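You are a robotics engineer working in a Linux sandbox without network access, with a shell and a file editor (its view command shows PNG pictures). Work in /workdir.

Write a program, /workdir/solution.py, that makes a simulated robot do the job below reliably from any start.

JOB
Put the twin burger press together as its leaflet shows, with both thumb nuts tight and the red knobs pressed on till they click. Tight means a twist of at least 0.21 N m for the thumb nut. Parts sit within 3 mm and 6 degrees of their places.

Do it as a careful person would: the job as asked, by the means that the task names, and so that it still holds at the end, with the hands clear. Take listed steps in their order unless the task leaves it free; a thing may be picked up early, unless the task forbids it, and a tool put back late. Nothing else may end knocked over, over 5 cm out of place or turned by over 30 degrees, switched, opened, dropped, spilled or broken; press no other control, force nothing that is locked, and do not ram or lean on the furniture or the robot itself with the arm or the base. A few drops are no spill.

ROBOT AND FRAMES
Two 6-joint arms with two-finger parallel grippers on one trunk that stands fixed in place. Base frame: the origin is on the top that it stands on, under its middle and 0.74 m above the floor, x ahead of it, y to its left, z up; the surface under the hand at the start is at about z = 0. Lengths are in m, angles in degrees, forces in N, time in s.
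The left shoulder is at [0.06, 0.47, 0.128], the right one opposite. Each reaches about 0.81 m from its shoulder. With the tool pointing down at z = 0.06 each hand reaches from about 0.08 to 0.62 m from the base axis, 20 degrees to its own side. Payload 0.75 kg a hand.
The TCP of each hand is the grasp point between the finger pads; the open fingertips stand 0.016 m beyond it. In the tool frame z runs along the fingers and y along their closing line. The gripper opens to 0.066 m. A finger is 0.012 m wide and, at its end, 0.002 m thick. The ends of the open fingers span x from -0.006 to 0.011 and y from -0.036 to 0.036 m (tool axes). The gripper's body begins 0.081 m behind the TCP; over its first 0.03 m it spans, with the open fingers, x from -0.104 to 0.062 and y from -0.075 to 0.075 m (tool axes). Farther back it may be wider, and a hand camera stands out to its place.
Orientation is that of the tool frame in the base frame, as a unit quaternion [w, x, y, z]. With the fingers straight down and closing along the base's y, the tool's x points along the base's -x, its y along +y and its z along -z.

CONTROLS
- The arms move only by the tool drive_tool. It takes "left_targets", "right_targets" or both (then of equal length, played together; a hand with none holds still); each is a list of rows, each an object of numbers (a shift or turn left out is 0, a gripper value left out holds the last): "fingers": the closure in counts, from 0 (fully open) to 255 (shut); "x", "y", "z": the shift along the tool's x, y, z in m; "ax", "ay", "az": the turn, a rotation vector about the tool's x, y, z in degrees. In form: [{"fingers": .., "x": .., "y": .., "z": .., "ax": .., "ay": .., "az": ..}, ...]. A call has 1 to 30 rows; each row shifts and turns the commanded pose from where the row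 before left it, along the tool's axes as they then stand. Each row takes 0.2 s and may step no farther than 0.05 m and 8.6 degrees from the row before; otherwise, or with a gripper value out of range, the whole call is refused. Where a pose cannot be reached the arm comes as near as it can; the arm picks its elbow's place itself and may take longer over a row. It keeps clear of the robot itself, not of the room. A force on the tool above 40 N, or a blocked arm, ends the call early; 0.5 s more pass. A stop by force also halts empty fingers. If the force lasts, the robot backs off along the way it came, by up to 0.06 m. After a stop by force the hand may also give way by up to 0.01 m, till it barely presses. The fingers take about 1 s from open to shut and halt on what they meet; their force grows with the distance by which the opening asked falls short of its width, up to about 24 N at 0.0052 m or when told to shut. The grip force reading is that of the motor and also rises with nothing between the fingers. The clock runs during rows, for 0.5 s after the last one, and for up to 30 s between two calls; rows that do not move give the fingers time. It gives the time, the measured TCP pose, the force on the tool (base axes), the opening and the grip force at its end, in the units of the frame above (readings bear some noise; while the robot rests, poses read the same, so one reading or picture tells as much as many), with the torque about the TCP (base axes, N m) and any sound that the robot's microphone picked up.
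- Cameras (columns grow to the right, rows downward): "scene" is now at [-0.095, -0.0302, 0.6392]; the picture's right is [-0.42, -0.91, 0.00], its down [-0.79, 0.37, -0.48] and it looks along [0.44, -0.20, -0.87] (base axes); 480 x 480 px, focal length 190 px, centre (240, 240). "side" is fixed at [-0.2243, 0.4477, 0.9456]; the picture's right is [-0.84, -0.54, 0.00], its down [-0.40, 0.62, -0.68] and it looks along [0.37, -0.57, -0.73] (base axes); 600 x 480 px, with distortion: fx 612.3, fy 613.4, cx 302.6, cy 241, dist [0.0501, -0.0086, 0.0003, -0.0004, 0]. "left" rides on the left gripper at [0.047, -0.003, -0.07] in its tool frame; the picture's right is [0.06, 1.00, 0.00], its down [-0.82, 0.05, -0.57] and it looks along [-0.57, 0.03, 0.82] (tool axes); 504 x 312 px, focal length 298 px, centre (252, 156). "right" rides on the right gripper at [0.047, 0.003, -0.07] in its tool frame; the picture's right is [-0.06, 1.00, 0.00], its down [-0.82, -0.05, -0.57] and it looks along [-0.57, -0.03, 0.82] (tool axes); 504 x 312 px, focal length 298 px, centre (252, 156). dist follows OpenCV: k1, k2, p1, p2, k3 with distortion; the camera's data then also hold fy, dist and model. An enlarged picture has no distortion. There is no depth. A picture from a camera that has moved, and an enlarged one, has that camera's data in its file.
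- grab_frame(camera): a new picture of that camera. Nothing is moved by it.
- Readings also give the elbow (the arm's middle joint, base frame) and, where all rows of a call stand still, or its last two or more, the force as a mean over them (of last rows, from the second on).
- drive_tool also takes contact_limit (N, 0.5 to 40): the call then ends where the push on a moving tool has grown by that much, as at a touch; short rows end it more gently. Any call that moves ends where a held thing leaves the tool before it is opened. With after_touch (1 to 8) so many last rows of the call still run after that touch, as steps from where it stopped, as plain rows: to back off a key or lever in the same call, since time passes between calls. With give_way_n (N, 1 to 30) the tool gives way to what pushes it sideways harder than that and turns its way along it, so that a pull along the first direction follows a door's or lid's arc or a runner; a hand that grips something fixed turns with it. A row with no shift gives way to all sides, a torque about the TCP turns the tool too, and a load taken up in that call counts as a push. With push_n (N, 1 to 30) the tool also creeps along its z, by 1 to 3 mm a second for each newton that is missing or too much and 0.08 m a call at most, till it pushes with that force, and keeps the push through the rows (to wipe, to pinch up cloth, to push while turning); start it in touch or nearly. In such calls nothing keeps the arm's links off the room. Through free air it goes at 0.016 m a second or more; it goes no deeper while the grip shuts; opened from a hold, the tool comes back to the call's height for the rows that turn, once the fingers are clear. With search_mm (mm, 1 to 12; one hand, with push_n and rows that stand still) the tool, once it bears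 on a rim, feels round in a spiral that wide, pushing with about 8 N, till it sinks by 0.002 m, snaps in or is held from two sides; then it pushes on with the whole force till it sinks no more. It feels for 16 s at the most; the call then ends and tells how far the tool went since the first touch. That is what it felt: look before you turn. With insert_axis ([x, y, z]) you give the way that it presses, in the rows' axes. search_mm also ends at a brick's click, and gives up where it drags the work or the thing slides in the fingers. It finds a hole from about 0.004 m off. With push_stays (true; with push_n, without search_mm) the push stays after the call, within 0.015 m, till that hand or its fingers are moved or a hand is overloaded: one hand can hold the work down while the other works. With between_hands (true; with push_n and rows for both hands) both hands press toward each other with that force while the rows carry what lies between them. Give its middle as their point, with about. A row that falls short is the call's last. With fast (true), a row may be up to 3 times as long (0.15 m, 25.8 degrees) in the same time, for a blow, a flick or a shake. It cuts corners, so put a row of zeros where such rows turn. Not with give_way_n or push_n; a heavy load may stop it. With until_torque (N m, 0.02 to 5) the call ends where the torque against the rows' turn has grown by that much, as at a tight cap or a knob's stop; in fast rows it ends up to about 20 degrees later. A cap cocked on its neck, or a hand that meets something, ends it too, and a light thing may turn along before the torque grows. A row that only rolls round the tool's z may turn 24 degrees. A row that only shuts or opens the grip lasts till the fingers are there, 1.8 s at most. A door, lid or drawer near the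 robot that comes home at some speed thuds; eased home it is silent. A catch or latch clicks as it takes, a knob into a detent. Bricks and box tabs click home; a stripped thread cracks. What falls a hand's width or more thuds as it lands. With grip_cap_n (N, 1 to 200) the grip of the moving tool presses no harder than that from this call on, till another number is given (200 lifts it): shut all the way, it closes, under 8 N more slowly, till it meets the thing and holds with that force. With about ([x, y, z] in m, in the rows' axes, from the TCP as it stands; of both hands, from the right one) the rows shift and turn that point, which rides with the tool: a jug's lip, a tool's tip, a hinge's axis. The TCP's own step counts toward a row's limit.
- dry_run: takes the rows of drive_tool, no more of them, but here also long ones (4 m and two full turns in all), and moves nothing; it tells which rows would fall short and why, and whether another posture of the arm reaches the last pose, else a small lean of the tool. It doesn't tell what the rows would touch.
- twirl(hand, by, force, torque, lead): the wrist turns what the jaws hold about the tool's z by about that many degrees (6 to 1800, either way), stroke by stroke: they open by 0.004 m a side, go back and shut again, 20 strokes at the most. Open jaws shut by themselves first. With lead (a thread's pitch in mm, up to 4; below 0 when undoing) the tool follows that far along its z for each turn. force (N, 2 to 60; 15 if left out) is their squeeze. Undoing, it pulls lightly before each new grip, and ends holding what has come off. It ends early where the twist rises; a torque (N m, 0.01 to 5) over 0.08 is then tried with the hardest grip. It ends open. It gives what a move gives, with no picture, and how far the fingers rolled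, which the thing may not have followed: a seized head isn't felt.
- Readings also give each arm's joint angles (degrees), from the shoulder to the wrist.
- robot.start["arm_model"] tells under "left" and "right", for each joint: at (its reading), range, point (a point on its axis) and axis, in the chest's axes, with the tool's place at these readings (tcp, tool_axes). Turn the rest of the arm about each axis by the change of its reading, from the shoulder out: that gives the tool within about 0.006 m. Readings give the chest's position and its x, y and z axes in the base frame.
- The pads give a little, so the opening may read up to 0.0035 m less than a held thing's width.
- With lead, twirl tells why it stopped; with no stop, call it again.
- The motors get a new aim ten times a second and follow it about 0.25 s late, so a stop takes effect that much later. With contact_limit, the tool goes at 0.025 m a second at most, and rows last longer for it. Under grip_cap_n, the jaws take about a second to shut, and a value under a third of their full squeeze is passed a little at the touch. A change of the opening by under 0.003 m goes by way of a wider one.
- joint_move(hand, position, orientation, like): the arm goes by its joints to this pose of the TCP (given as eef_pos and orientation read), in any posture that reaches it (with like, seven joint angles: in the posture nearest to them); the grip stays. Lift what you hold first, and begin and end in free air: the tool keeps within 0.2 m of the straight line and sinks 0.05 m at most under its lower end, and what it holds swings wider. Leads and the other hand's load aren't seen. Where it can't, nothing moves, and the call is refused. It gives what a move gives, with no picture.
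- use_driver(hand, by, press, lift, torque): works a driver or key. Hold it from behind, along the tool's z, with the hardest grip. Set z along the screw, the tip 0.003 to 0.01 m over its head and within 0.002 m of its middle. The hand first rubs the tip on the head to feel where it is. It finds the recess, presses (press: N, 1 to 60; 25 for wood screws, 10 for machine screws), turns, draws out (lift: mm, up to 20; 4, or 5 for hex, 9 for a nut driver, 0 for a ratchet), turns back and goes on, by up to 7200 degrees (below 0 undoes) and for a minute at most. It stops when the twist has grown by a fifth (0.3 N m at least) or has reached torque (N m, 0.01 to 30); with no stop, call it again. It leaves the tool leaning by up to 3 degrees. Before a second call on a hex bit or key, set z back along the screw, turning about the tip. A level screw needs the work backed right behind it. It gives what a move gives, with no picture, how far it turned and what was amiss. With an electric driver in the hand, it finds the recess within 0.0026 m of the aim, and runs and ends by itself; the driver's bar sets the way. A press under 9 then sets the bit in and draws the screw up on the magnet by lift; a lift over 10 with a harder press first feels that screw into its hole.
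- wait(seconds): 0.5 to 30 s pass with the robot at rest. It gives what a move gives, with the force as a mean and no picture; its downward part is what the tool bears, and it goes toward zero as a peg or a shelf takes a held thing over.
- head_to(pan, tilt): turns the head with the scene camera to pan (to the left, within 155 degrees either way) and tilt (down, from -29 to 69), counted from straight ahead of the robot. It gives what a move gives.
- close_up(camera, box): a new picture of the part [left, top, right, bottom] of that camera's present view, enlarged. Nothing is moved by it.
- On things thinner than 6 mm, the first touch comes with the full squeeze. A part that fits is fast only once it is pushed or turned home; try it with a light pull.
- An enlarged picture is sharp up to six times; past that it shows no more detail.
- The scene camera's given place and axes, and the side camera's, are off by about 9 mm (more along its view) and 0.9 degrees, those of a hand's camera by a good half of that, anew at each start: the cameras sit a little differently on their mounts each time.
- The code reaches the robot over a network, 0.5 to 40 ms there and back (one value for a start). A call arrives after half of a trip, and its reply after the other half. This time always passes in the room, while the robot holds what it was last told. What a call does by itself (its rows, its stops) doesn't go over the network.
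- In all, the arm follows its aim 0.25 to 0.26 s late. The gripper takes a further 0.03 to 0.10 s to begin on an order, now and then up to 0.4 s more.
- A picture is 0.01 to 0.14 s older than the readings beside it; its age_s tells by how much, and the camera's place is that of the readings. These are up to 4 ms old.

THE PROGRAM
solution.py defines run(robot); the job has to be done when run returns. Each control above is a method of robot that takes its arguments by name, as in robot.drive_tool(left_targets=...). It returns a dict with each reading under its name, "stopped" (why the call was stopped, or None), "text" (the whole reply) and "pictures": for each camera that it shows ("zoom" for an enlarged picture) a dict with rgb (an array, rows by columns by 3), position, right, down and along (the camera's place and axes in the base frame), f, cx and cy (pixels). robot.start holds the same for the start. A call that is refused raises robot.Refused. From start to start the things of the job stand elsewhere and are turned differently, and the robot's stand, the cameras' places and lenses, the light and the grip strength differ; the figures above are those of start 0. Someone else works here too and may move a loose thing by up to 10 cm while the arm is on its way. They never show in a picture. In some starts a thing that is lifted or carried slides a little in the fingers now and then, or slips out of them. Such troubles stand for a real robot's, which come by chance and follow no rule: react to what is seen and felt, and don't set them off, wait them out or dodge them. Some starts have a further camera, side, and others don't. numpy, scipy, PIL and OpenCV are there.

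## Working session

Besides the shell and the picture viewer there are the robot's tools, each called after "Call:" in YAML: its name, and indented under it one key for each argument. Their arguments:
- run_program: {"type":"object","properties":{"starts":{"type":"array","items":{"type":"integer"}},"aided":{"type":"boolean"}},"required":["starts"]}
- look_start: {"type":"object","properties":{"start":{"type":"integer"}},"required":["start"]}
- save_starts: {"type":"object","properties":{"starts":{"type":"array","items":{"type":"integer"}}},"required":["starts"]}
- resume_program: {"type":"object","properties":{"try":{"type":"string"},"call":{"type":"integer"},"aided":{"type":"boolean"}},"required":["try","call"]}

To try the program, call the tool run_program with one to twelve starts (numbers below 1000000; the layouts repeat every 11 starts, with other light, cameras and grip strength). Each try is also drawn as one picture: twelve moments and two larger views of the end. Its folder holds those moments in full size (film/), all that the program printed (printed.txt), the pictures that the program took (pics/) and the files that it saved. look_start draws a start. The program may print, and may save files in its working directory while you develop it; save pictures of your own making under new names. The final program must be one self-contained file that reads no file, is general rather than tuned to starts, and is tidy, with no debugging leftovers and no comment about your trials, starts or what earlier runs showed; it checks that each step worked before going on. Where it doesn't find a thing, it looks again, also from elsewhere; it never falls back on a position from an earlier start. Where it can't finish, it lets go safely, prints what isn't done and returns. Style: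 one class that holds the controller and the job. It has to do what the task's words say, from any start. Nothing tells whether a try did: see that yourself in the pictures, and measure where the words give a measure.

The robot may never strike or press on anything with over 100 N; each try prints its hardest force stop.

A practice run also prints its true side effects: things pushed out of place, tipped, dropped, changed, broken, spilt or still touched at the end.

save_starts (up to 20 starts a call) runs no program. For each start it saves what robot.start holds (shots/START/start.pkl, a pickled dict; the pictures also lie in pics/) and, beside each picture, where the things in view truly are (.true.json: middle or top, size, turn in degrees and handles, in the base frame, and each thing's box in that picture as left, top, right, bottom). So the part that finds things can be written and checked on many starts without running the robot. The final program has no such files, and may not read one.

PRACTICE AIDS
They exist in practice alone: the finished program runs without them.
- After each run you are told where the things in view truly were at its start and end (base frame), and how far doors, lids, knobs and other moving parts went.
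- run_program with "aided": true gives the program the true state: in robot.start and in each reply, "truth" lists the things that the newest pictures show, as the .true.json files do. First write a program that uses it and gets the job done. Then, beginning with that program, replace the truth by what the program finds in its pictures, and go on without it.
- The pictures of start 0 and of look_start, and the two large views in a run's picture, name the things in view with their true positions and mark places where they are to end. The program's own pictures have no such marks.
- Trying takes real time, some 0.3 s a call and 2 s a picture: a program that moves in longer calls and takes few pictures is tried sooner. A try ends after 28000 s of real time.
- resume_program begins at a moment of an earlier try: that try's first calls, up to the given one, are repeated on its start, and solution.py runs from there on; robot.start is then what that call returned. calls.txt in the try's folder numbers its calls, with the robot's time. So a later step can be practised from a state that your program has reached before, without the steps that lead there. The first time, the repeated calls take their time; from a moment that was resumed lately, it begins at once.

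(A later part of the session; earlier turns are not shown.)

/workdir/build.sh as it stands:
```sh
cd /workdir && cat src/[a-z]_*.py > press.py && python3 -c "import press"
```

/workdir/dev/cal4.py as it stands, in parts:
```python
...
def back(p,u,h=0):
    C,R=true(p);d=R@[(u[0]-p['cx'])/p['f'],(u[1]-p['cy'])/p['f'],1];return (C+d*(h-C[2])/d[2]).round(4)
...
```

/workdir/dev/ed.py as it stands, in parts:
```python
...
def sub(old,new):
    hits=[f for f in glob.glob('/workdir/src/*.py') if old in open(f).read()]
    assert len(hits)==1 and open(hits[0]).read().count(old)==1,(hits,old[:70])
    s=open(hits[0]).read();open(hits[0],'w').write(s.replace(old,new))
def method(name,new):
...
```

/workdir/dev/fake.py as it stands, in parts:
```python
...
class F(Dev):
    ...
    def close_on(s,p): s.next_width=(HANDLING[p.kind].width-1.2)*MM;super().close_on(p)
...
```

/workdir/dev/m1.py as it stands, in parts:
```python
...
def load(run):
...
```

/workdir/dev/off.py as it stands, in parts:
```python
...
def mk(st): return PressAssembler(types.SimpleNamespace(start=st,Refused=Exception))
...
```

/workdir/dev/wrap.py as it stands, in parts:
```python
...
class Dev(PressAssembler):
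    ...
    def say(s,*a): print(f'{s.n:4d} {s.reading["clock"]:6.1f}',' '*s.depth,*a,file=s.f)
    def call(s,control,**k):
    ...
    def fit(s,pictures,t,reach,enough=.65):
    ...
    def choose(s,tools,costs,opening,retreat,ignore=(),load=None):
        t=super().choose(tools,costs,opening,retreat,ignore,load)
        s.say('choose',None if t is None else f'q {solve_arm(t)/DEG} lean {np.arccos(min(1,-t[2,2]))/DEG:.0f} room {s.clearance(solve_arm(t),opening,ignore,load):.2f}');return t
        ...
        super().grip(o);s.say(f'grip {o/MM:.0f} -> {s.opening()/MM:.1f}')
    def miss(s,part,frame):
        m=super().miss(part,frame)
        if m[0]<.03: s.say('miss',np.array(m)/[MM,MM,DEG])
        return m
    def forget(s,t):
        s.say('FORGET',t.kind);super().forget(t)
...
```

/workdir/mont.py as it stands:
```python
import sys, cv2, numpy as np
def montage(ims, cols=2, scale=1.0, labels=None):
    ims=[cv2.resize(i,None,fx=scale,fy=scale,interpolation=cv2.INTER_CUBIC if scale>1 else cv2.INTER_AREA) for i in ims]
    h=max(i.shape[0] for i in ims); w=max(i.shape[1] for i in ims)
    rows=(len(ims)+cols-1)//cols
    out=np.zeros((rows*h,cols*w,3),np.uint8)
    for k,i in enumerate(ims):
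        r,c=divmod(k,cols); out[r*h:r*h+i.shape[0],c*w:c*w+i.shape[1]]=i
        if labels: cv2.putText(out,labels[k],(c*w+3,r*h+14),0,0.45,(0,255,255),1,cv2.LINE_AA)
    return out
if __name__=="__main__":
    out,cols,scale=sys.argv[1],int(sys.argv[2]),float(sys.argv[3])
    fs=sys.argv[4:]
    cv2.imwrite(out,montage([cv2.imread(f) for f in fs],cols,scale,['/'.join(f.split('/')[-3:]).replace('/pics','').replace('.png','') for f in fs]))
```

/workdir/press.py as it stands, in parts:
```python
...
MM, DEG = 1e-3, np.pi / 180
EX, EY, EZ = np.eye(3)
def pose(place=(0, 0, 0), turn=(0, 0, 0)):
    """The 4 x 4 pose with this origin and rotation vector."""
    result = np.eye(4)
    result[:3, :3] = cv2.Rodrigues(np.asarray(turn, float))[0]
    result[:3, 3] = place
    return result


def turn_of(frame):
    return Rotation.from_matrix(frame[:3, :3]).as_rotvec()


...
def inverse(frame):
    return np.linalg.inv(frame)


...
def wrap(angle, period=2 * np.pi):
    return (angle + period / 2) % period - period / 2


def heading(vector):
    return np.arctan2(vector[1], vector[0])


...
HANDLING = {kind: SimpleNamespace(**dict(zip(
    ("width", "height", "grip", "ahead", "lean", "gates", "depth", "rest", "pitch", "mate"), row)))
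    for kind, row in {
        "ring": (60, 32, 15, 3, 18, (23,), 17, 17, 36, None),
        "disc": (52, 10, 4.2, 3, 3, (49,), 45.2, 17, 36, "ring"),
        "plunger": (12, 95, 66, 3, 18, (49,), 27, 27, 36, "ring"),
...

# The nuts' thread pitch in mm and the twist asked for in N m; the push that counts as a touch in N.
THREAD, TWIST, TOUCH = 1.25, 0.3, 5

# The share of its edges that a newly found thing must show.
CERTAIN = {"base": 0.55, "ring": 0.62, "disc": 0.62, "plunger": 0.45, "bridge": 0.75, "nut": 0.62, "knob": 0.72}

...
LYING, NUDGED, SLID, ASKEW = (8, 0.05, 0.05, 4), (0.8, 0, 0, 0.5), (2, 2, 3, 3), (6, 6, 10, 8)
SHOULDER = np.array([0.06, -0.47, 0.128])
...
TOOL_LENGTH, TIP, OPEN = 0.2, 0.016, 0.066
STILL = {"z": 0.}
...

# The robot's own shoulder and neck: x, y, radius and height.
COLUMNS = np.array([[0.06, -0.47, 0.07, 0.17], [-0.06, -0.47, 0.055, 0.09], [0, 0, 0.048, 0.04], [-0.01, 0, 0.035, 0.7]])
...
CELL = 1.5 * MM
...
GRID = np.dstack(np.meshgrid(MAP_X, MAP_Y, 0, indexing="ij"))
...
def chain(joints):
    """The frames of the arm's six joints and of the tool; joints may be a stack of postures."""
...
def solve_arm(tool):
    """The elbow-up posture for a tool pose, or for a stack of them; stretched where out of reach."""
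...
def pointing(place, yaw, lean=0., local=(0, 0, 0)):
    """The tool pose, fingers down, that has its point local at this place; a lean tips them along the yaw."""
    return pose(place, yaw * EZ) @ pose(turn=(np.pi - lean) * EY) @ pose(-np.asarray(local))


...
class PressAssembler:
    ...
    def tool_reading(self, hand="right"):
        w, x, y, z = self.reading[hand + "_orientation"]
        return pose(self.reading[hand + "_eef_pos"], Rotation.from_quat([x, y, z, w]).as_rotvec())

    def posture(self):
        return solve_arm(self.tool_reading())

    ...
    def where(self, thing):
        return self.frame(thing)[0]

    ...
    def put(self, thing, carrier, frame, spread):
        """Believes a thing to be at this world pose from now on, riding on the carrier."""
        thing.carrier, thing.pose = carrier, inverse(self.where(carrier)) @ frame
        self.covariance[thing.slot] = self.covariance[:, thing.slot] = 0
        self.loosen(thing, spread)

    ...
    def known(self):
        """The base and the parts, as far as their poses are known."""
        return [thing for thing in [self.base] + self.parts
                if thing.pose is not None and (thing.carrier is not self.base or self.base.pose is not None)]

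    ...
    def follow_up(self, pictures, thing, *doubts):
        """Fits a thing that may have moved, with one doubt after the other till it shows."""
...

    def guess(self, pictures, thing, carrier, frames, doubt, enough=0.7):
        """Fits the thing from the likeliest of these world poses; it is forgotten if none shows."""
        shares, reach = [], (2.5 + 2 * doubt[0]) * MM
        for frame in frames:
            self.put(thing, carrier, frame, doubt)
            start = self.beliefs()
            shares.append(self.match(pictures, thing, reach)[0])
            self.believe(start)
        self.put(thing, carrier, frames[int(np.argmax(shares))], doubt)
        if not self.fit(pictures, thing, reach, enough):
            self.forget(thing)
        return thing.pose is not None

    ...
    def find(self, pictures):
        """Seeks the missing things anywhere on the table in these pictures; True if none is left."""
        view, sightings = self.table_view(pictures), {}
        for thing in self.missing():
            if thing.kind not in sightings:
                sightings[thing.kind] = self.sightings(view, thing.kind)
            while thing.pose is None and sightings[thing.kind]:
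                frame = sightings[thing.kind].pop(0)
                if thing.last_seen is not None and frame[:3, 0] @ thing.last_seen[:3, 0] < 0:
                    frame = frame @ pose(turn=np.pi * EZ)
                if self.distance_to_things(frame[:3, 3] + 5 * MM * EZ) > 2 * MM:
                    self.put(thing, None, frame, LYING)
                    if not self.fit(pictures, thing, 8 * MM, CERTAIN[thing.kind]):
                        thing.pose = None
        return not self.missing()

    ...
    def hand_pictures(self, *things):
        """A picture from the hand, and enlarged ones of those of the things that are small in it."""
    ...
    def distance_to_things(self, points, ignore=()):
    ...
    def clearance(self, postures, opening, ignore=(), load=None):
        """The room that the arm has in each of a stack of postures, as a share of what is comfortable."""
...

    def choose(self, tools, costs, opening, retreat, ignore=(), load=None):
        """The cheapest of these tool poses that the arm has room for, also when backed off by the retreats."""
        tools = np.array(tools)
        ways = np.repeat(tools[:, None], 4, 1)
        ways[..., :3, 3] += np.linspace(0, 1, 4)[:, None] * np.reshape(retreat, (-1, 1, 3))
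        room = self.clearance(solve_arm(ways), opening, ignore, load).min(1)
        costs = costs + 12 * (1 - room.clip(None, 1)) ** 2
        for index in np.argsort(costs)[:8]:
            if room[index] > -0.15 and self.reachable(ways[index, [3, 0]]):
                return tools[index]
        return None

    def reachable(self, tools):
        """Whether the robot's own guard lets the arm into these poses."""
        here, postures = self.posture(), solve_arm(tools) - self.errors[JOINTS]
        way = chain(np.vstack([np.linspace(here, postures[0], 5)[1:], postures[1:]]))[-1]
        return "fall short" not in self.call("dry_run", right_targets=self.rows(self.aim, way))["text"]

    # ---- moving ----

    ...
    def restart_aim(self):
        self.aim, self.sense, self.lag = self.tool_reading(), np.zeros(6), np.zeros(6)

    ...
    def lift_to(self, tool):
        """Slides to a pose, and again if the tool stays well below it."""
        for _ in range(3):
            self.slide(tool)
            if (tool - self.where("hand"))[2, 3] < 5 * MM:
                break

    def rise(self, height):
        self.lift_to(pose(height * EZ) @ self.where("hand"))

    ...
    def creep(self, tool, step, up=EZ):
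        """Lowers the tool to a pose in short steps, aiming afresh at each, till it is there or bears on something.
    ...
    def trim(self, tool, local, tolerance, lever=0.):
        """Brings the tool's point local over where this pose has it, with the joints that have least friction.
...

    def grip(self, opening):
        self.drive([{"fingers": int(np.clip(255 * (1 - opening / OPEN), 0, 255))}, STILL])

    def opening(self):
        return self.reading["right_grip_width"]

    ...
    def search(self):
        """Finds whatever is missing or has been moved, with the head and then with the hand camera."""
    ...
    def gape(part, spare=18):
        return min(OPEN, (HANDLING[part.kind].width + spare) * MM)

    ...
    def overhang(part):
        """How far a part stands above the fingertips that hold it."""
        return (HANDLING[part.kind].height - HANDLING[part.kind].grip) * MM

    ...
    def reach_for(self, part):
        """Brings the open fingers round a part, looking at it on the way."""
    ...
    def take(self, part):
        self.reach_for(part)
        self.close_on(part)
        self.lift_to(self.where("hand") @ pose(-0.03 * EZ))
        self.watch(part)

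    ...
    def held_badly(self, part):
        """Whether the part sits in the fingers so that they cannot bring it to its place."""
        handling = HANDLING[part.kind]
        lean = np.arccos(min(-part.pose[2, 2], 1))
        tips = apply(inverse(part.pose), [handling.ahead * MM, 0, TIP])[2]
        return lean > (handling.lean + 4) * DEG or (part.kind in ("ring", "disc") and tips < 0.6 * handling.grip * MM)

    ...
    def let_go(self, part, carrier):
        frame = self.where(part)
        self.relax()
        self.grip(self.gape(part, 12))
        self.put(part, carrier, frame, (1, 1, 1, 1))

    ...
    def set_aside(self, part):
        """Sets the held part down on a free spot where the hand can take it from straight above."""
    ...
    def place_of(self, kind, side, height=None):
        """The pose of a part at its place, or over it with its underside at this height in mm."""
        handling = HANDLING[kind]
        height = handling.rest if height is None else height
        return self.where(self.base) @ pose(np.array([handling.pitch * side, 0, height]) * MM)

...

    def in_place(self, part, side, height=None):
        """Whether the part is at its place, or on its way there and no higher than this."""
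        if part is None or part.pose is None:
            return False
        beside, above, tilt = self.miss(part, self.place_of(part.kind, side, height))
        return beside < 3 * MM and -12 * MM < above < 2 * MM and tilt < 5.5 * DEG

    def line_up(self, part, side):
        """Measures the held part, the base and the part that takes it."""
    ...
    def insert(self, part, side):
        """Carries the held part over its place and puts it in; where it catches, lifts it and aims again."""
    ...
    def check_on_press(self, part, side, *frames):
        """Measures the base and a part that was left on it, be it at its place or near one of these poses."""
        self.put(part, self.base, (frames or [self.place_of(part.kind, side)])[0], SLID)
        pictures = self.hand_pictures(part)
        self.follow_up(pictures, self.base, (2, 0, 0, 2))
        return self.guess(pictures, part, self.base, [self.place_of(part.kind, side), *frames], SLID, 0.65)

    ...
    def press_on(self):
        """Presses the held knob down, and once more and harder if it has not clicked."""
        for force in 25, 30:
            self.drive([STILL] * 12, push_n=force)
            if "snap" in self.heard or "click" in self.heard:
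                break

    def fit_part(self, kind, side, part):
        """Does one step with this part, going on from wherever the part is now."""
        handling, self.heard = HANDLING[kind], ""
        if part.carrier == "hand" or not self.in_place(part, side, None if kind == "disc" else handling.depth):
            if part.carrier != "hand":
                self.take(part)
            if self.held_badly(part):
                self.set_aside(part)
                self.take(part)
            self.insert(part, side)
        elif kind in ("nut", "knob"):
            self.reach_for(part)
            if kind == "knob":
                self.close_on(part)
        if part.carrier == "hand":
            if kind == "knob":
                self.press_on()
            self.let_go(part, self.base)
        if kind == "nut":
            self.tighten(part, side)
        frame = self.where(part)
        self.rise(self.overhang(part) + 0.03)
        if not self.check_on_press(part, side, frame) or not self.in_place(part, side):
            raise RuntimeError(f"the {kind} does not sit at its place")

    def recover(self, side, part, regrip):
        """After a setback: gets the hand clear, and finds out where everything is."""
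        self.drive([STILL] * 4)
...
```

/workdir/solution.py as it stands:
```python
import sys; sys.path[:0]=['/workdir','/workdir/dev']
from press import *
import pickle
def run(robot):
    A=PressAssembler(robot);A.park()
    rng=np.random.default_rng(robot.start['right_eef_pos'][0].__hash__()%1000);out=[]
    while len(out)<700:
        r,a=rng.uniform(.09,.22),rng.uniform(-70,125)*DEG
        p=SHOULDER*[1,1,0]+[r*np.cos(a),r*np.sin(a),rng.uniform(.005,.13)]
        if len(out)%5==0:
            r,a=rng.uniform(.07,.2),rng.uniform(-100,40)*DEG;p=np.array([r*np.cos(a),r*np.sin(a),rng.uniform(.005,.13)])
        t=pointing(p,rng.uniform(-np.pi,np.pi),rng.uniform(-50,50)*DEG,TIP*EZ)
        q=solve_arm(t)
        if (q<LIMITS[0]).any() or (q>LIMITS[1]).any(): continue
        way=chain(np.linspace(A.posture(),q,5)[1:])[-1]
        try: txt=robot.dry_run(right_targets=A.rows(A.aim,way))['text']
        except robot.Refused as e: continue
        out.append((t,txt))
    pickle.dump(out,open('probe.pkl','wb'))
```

Call:
resume_program:
  try: "010_start2"
  call: 3

```text
start 2: the program ran to its end; ended at 12 s after 701 calls; force stops 0; side effects: none; picture: runs/013_start2/film.png
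truly, at the start (base frame, m): press base middle [0.34, -0.202, 0.051], turned 96.0 degrees; press bridge middle [0.037, -0.3, 0.005], turned 86.0 degrees; mould ring middle [0.149, -0.043, 0.016], turned -151.0 degrees; mould disc middle [0.224, -0.186, 0.005], turned -105.0 degrees; press plunger middle [0.16, -0.573, 0.047], turned -58.0 degrees; mould ring middle [0.22, 0.054, 0.016], turned -176.0 degrees; mould disc middle [0.394, 0.007, 0.005], turned -170.0 degrees; press plunger middle [0.165, -0.402, 0.047], turned 108.0 degrees; thumb nut middle [0.486, -0.439, 0.008], turned -6.0 degrees; push knob middle [0.2, -0.334, 0.013], turned -147.0 degrees; thumb nut middle [0.39, -0.478, 0.008], turned -165.0 degrees; push knob middle [0.326, -0.507, 0.013], turned 119.0 degrees; pump stand middle [0.333, 0.36, 0.02], turned -90.0 degrees; pump barrel middle [0.419, 0.215, 0.067], turned 90.0 degrees; pump barrel middle [0.371, 0.215, 0.067], turned 90.0 degrees; drip pan middle [0.216, 0.36, 0.008], turned -92.0 degrees
truly, at the end (base frame, m): press base middle [0.34, -0.202, 0.051], turned 96.0 degrees; press bridge middle [0.037, -0.3, 0.005], turned 86.0 degrees; mould ring middle [0.149, -0.043, 0.016], turned -151.0 degrees; mould disc middle [0.224, -0.186, 0.005], turned -105.0 degrees; press plunger middle [0.16, -0.573, 0.047], turned -58.0 degrees; mould ring middle [0.22, 0.054, 0.016], turned -176.0 degrees; mould disc middle [0.394, 0.007, 0.005], turned -170.0 degrees; press plunger middle [0.165, -0.402, 0.047], turned 108.0 degrees; thumb nut middle [0.486, -0.439, 0.008], turned -6.0 degrees; push knob middle [0.2, -0.334, 0.013], turned -147.0 degrees; thumb nut middle [0.39, -0.478, 0.008], turned -165.0 degrees; push knob middle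 [0.326, -0.507, 0.013], turned 119.0 degrees; pump stand middle [0.333, 0.36, 0.02], turned -90.0 degrees; pump barrel middle [0.419, 0.215, 0.067], turned 90.0 degrees; pump barrel middle [0.371, 0.215, 0.067], turned 90.0 degrees; drip pan middle [0.216, 0.36, 0.008], turned -92.0 degrees
```

```bash
cd /workdir; cat > dev/g1.py <<'E'
from off import *
import re,collections
D=pickle.load(open('/workdir/runs/013_start2/probe.pkl','rb'))
T=np.array([t for t,_ in D]);bad=np.array(['fall short' in x for _,x in D])
print(len(D),bad.sum(),collections.Counter(re.sub(r'[-\d.]+','#',x.split('(')[1].split(';')[0]) for _,x in D if 'fall short' in x).most_common(6))
Q=solve_arm(T);A=mk(pickle.load(open('/workdir/shots/2/start.pkl','rb')));A.wall=-2
room=A.clearance(Q,OPEN)
for lo,hi in((-9,-1),(-1,-.15),(-.15,.5),(.5,1),(1,1.5),(1.5,2),(2,3),(3,99)):
    m=(room>=lo)&(room<hi);print(lo,hi,m.sum(),bad[m].sum())
W=chain(Q)[4][:,:3,3]
for i in np.where(bad&(room>.5))[0][:25]:
    print(T[i,:3,3]/MM,'q',(Q[i]/DEG).round(),f'{room[i]:.1f}',re.search(r'short by ([\d.]+)',D[i][1]).group(1))
E
python3 dev/g1.py
```

```text
700 220 [("row #: the arm would meet the robot's body", 220)]
-9 -1 141 119
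-1 -0.15 97 48
-0.15 0.5 63 20
0.5 1 66 16
1 1.5 73 8
1.5 2 72 6
2 3 98 3
3 99 90 0
[ 189.52 -590.22   23.37] q [-58. -23. 157.  20.  42.  97.] 0.6 0.017
[ 173.94 -524.3    30.78] q [-14.  -8. 147.  -8.  69. -10.] 1.6 0.005
[  22.87 -307.95   42.44] q [ 93. -22. 151.  10.  55.  61.] 1.1 0.015
[  22.18 -334.57   96.05] q [  66.  -13.  144.   27.   87. -151.] 1.0 0.023
[ 138.03 -363.6    90.67] q [ 98. -12. 146. -27.  87. 154.] 0.7 0.011
[  74.   -351.2    52.31] q [ 70.  -3. 142.   8.  81.   8.] 2.1 0.026
[ 191.57 -431.84   22.75] q [ -3.  -5. 147.  14.  66.  18.] 1.7 0.005
[ 177.74 -420.53   22.16] q [ 53.  -2. 148. -20.  69. 162.] 1.2 0.034
[ 172.96 -574.75   46.58] q [ -0.  -3. 148. -33.  74. 154.] 1.0 0.023
[ 186.77 -593.     37.83] q [  1.  -8. 155. -45.  63. 146.] 0.8 0.019
[ 184.71 -442.53   74.65] q [ 18.   1. 135.  -3.  91.  -3.] 2.8 0.004
[ 156.74 -505.91   85.84] q [ -35.  -24.  147.    7.   83. -166.] 0.8 0.022
[ 177.08 -447.56   46.1 ] q [ 14.  -8. 144.  -2.  75.  -3.] 1.5 0.009
[ 176.03 -444.24   79.76] q [  -8.  -19.  145.   12.   81. -160.] 0.7 0.019
[  31.93 -328.84   64.26] q [  80.  -20.  147.   16.   71. -145.] 0.8 0.019
[ 153.47 -336.1    34.94] q [  34.  -17.  151.   20.   58. -133.] 0.9 0.008
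[ 133.82 -643.86   28.57] q [-113.   -9.  160.   55.   56.   36.] 0.5 0.024
[   2.15 -347.75   69.09] q [103. -21. 146.   8.  74.  20.] 1.6 0.017
[ 179.3  -393.09   85.49] q [ 56. -21. 144. -17.  78. -32.] 1.5 0.01
[ 169.14 -507.07   62.39] q [-45. -14. 147.  15.  78.  20.] 0.7 0.04
[ 169.06 -547.33   66.61] q [ -70.  -10.  146.   23.   80. -156.] 1.1 0.025
[ 142.46 -357.4    60.68] q [  29.  -13.  146.   18.   75. -154.] 1.3 0.022
[ 111.09 -569.82   40.17] q [-54. -12. 149.  -5.  71.  -8.] 0.9 0.033
[ 153.01 -530.81   91.62] q [-30.  -9. 139.  -2.  91.  -2.] 1.8 0.007
[ -29.62 -334.62   54.57] q [134. -24. 150. -10.  60. -57.] 1.0 0.025
```

```bash
cd /workdir; cat > dev/g2.py <<'E'
from off import *
from scipy.optimize import minimize
D=pickle.load(open('/workdir/runs/013_start2/probe.pkl','rb'))
T=np.array([t for t,_ in D]);bad=np.array(['fall short' in x for _,x in D])
near=np.hypot(*(T[:,:2,3]-SHOULDER[:2]).T)<np.hypot(*T[:,:2,3].T)
def gap(p,T,c):
    B=p[1:].reshape(-1,4);P=B[:,:3]@np.swapaxes(T[:,:3,:3],1,2)+T[:,None,:3,3]/MM
    return (np.hypot(np.hypot(P[...,0]-c[0],P[...,1]-c[1]),np.maximum(P[...,2]-p[0],0))-B[:,3])
rng=np.random.default_rng(0)
for name,m,c,h in(('shoulder',near,(60,-470),128),('neck',~near,(0,0),600)):
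  for K in(1,2,3,4,5):
    best=None
    for it in range(8):
        p=np.r_[h,np.column_stack([rng.normal(0,30,K),rng.normal(0,30,K),rng.uniform(-200,0,K),np.full(K,110)]).ravel()]
        for sc in(10,3):
            def loss(p):
                g=gap(p,T[m],c);g=-np.logaddexp.reduce(-g/2,1)*2
                return np.logaddexp(0,np.where(bad[m],g,-g)/sc).sum()+1e-4*(p[1:]**2).sum()
            p=minimize(loss,p,method='L-BFGS-B').x
        if best is None or loss(p)<best[0]: best=(loss(p),p)
    p=best[1];g=gap(p,T[m],c).min(1)
    print(name,K,m.sum(),bad[m].sum(),'wrong',((g<0)!=bad[m]).sum(),'h',p[0].round(),p[1:].reshape(-1,4).round().tolist(),'max gap of bad',g[bad[m]].max().round())
    if name=='neck' and K==2: break
E
python3 dev/g2.py
```

```text
shoulder 1 560 207 wrong 45 h 8.0 [[-7.0, 1.0, -55.0, 187.0]] max gap of bad 19.0
shoulder 2 560 207 wrong 42 h 20.0 [[-10.0, 15.0, -56.0, 173.0], [1.0, -28.0, -47.0, 159.0]] max gap of bad 23.0
shoulder 3 560 207 wrong 40 h 26.0 [[-19.0, -1.0, -100.0, 182.0], [2.0, -36.0, -35.0, 144.0], [6.0, 37.0, -17.0, 132.0]] max gap of bad 18.0
shoulder 4 560 207 wrong 35 h 25.0 [[3.0, -36.0, -54.0, 154.0], [6.0, 47.0, -20.0, 127.0], [-77.0, 9.0, -65.0, 127.0], [-0.0, -5.0, 59.0, 94.0]] max gap of bad 24.0
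shoulder 5 560 207 wrong 35 h 25.0 [[-77.0, 9.0, -65.0, 127.0], [0.0, 0.0, 0.0, -0.0], [3.0, -36.0, -54.0, 154.0], [-0.0, -5.0, 59.0, 94.0], [6.0, 47.0, -20.0, 127.0]] max gap of bad 24.0
neck 1 140 13 wrong 7 h 600.0 [[-4.0, -2.0, -74.0, 80.0]] max gap of bad 53.0
neck 2 140 13 wrong 0 h 600.0 [[-4.0, 21.0, -32.0, 65.0], [-68.0, -28.0, -176.0, 61.0]] max gap of bad -2.0
```

```bash
cd /workdir; cat dev/ed.py; python3 - <<'E'
import sys;sys.path.insert(0,'dev')
from ed import *
method('choose','''    def choose(self, tools, costs, opening, retreat, ignore=(), load=None):
        """The cheapest of these tool poses that the arm has room for, also when backed off by the retreats.

        A pose that the robot refuses makes those like it dearer.
        """
        tools = np.array(tools)
        ways = np.repeat(tools[:, None], 4, 1)
        ways[..., :3, 3] += np.linspace(0, 1, 4)[:, None] * np.reshape(retreat, (-1, 1, 3))
        room = self.clearance(solve_arm(ways), opening, ignore, load).min(1)
        costs = np.where(room > -0.15, costs + 12 * (1 - room.clip(None, 1)) ** 2, np.inf)
        marks = tools[:, :3] @ np.array([[0, 0, -0.2, 1], [0.025, 0, -0.1, 1]]).T
        for _ in range(min(30, np.isfinite(costs).sum())):
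            index = costs.argmin()
            if self.reachable(ways[index, [3, 0]]):
                return tools[index]
            costs += 2 * np.exp(-((marks - marks[index]) ** 2).sum((1, 2)) / 0.04 ** 2)
            costs[index] = np.inf
        return None
''')
method('guess','''    def guess(self, pictures, thing, carrier, frames, doubt, enough=0.7):
        """Fits the thing from the first of these world poses at which it shows; it is forgotten if none does."""
        for frame in frames:
            self.put(thing, carrier, frame, doubt)
            if self.fit(pictures, thing, (2.5 + 2 * doubt[0]) * MM, enough):
                return True
        self.forget(thing)
        return False
''')
sub('''    def grip(self, opening):''','''    def roll(self, angle, **options):
        """Turns the wrist alone; gives the twist that then holds against it, or None if that stopped it."""
        count = int(abs(angle) / (23 * DEG)) + 1
        self.aim, self.sense[5] = self.aim @ pose(turn=angle * EZ), np.sign(angle)
        rows = [{"az": angle / DEG / count}] * count + [STILL] * 2
        if self.call("drive_tool", right_targets=rows, **options)["stopped"]:
            return self.restart_aim()
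        return -np.sign(angle) * self.tool_reading()[:3, 2] @ self.reading["right_ft_torque"]

    def grip(self, opening):''')
method('tighten','''    def stroke_for(self, tool):
        """The widest range of wrist angles through which the hand can turn in this pose."""
        postures = np.tile(solve_arm(tool), (31, 1))
        postures[:, 5] = np.linspace(-150, 150, 31) * DEG
        ranges, count = ndimage.label(self.clearance(postures, OPEN, self.known()) > 0.5)
        if not count:
            raise RuntimeError("there is no room to turn the nut")
        return postures[ranges == np.bincount(ranges)[1:].argmax() + 1, 5][[0, -1]]

    def grip_nut(self, nut, side):
        """Measures a nut on its stud and takes hold of it right over its axis; gives its way left, in turns."""
        handling, pictures = HANDLING["nut"], self.hand_pictures(nut)
        self.follow_up(pictures, self.base, NUDGED, LYING)
        if not self.follow_up(pictures, nut, (0.3, 1, 0.5, 0), SLID) or not self.in_place(nut, side, 101):
            raise RuntimeError("the nut is not on its stud")
        height = self.miss(nut, self.place_of("nut", side, 0))[1] / MM
        tool = self.place_of("nut", side, height + handling.grip - 0.5) @ pointing(0, 0, 0, TIP * EZ)
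        tool = tool @ pose(turn=heading((inverse(tool) @ self.where("hand"))[:3, 0]) * EZ)
        offset = inverse(tool) @ self.where("hand")
        if offset[2, 3] > 1.5 * MM or np.linalg.norm(turn_of(offset)) > 1.5 * DEG:
            self.lift_to(pose(0.003 * EZ) @ tool)
        self.creep(tool, 0.004)
        self.trim(tool, TIP * EZ, 0.55 * MM)
        self.grip(0)
        if abs(self.opening() / MM - handling.width + 1.2) > 3:
            raise RuntimeError("the fingers missed the nut")
        return (height - handling.rest) / THREAD

    def snug(self, last, friction):
        """Turns the held nut in ever smaller steps till it is tight (True) or the wrist is at its last angle."""
        twists = [0]
        while self.posture()[5] < last:
            twist = self.roll(np.clip((TWIST - twists[-1]) / 0.013, 3, 20) * DEG)
            twists.append(TWIST if twist is None else twist - friction)
            if twists[-1] > TWIST - 0.02 or (len(twists) > 4 and min(twists[-4:]) > TIGHT + 0.02):
                return True
        return False

    def tighten(self, nut, side):
        """Runs a nut down its stud stroke by stroke, and tightens it. One that goes stiff early is turned back."""
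        first, last = self.stroke_for(self.where("hand"))
        frictions = []
        for _ in range(int(14 * 2 * np.pi / (last - first + 0.3))):
            frictions.append(self.roll(first - self.posture()[5]) or 0)
            turns = self.grip_nut(nut, side) - 0.55
            tight = turns < 0.1 and self.snug(last, np.median(frictions))
            if turns >= 0.1 and self.roll(min(2 * np.pi * turns, last - first), until_torque=TWIST) is None:
                self.roll(first - self.posture()[5])
            self.grip(self.gape(nut, 12))
            if tight:
                return
        raise RuntimeError("the nut does not come tight")
''')
sub('''# The nuts' thread pitch in mm and the twist asked for in N m; the push that counts as a touch in N.
THREAD, TWIST, TOUCH = 1.25, 0.3, 5''','''# The nuts' thread pitch in mm; the twist that is tight and that aimed at, in N m; the push of a touch, in N.
THREAD, TIGHT, TWIST, TOUCH = 1.25, 0.21, 0.3, 5''')
method('in_place','''    def in_place(self, part, side, height=None):
        """Whether the part is at its place, or on its way there and no higher than this."""
        if part is None or part.pose is None:
            return False
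        beside, above, tilt = self.miss(part, self.place_of(part.kind, side))
        slack = 0 if height is None else height - HANDLING[part.kind].rest
        return beside < 3 * MM and -3 < above / MM < slack + 2 and tilt < 5.5 * DEG
''')
method('fit_part','''    def fit_part(self, kind, side, part):
        """Does one step with this part, going on from wherever the part is now."""
        handling, self.heard = HANDLING[kind], ""
        if part.carrier is self.base and kind != "nut" and self.in_place(part, side):
            return
        if part.carrier is self.base and kind in ("nut", "knob") and self.in_place(part, side, handling.depth + 1):
            self.reach_for(part)
            if kind == "knob":
                self.close_on(part)
        else:
            if part.carrier != "hand":
                self.take(part)
            if self.held_badly(part):
                self.set_aside(part)
                self.take(part)
            self.insert(part, side)
        if part.carrier == "hand":
            if kind == "knob":
                self.press_on()
            self.let_go(part, self.base)
        if kind == "nut":
            self.tighten(part, side)
        frame = self.where(part)
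        self.rise(self.overhang(part) + 0.03)
        if not self.check_on_press(part, side, frame) or not self.in_place(part, side):
            raise RuntimeError(f"the {kind} does not sit at its place")
''')
sub('''                if self.distance_to_things(frame[:3, 3] + 5 * MM * EZ) > 2 * MM:''','''                cell = tuple(((frame[:3, 3] - GRID[0, 0]) / CELL)[:2].astype(int))
                foreign = thing.last_seen is not None and self.clutter is not None and self.clutter[cell]
                if self.distance_to_things(frame[:3, 3] + 5 * MM * EZ) > 10 * MM and not foreign:''')
sub('"nut": 0.62, "knob": 0.72}','"nut": 0.7, "knob": 0.76}')
s=open('dev/wrap.py').read()
s=s.replace("    def miss(s,","""    def roll(s,a,**k):
        t=super().roll(a,**k);s.say(f'roll {a/DEG:.0f} twist',t and round(t,2),'tool',s.where('hand')[:3,3]/MM);return t
    def miss(s,""")
open('dev/wrap.py','w').write(s)
E
sh build.sh; printf "import sys; sys.path.insert(0,'/workdir/dev')\nfrom wrap import run\n" > solution.py; grep -h "fit#.* \(nut\|knob\|disc\|ring\|plunger\|bridge\) ok" runs/010_start*/log.txt runs/009_start7/log.txt | awk '{k=$4; v=$6; if(v<0.8 && $0!~/in hand/) print k,v,$1}' | sort | tr '\n' ';' | cut -c1-1500; timeout 500 python3 dev/fake.py 7 2>&1 | tail -12 | cut -c1-200
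```

```text
import glob
def sub(old,new):
    hits=[f for f in glob.glob('/workdir/src/*.py') if old in open(f).read()]
    assert len(hits)==1 and open(hits[0]).read().count(old)==1,(hits,old[:70])
    s=open(hits[0]).read();open(hits[0],'w').write(s.replace(old,new))
def method(name,new):
    import re
    for f in glob.glob('/workdir/src/*.py'):
        s=open(f).read()
        m=re.search(r'^(    @staticmethod\n)?    def '+name+r'\(.*?\n(?=\n    (def |@|# ----)|\n\ndef |\n?\Z)',s,re.S|re.M)
        if m:
            new=new.strip('\n')
            open(f,'w').write(s[:m.start()]+(new+'\n'+s[m.end():] if new else s[m.end()+1:]));return
    raise KeyError(name)
disc 0.77 249;disc 0.78 237;disc 0.79 9;knob 0.74 566;nut 0.62 519;nut 0.71 529;nut 0.77 525;plunger 0.67 9;plunger 0.77 10;plunger 0.78 9;plunger 0.79 10;ring 0.79 237;
Setback with a plunger: the plunger does not go in.
Setback with a plunger: the plunger does not go in.
Setback with a bridge: the bridge does not go in.
Setback with a bridge: the bridge does not go in.
Setback with a bridge: something has been moved.
Setback with a bridge: the bridge does not go in.
Setback with a bridge: something has been moved.
Setback with a bridge: the bridge does not go in.
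Setback with a bridge: something has been moved.
Giving up: the bridge could not be fitted.
Not fitted: bridge, nut, nut, knob, knob.
7 1408 36.120307207107544
```

```bash
cd /workdir; grep -n "import\|FRICTION" dev/fake.py | head; sed -i '0,/^class /s//FRICTION[:]=0\nclass /' dev/fake.py; timeout 500 python3 dev/fake.py 7 2>&1 | tail -8 | cut -c1-200
```

```text
2:import sys,types,os;sys.path[:0]=['/workdir','/workdir/dev']
4:from wrap import *
5:import lab,off
  File "/workdir/dev/wrap.py", line 21, in call
    r=super().call(control,**k);s.n+=1
  File "/workdir/press.py", line 265, in call
    reply = getattr(self.robot, control)(**arguments)
  File "/workdir/dev/fake.py", line 17, in drive_tool
    v=np.array([row.get(a,0) for a in'xyz']);a=np.array([row.get(a,0) for a in('ax','ay','az')]);assert np.linalg.norm(v)<=.05 and np.linalg.norm(a)<=8.6
                                                                                                        ^^^^^^^^^^^^^^^^^^^^^^^^^^^^^^^^^^^^^^^^^^^^^^^^^
AssertionError
```

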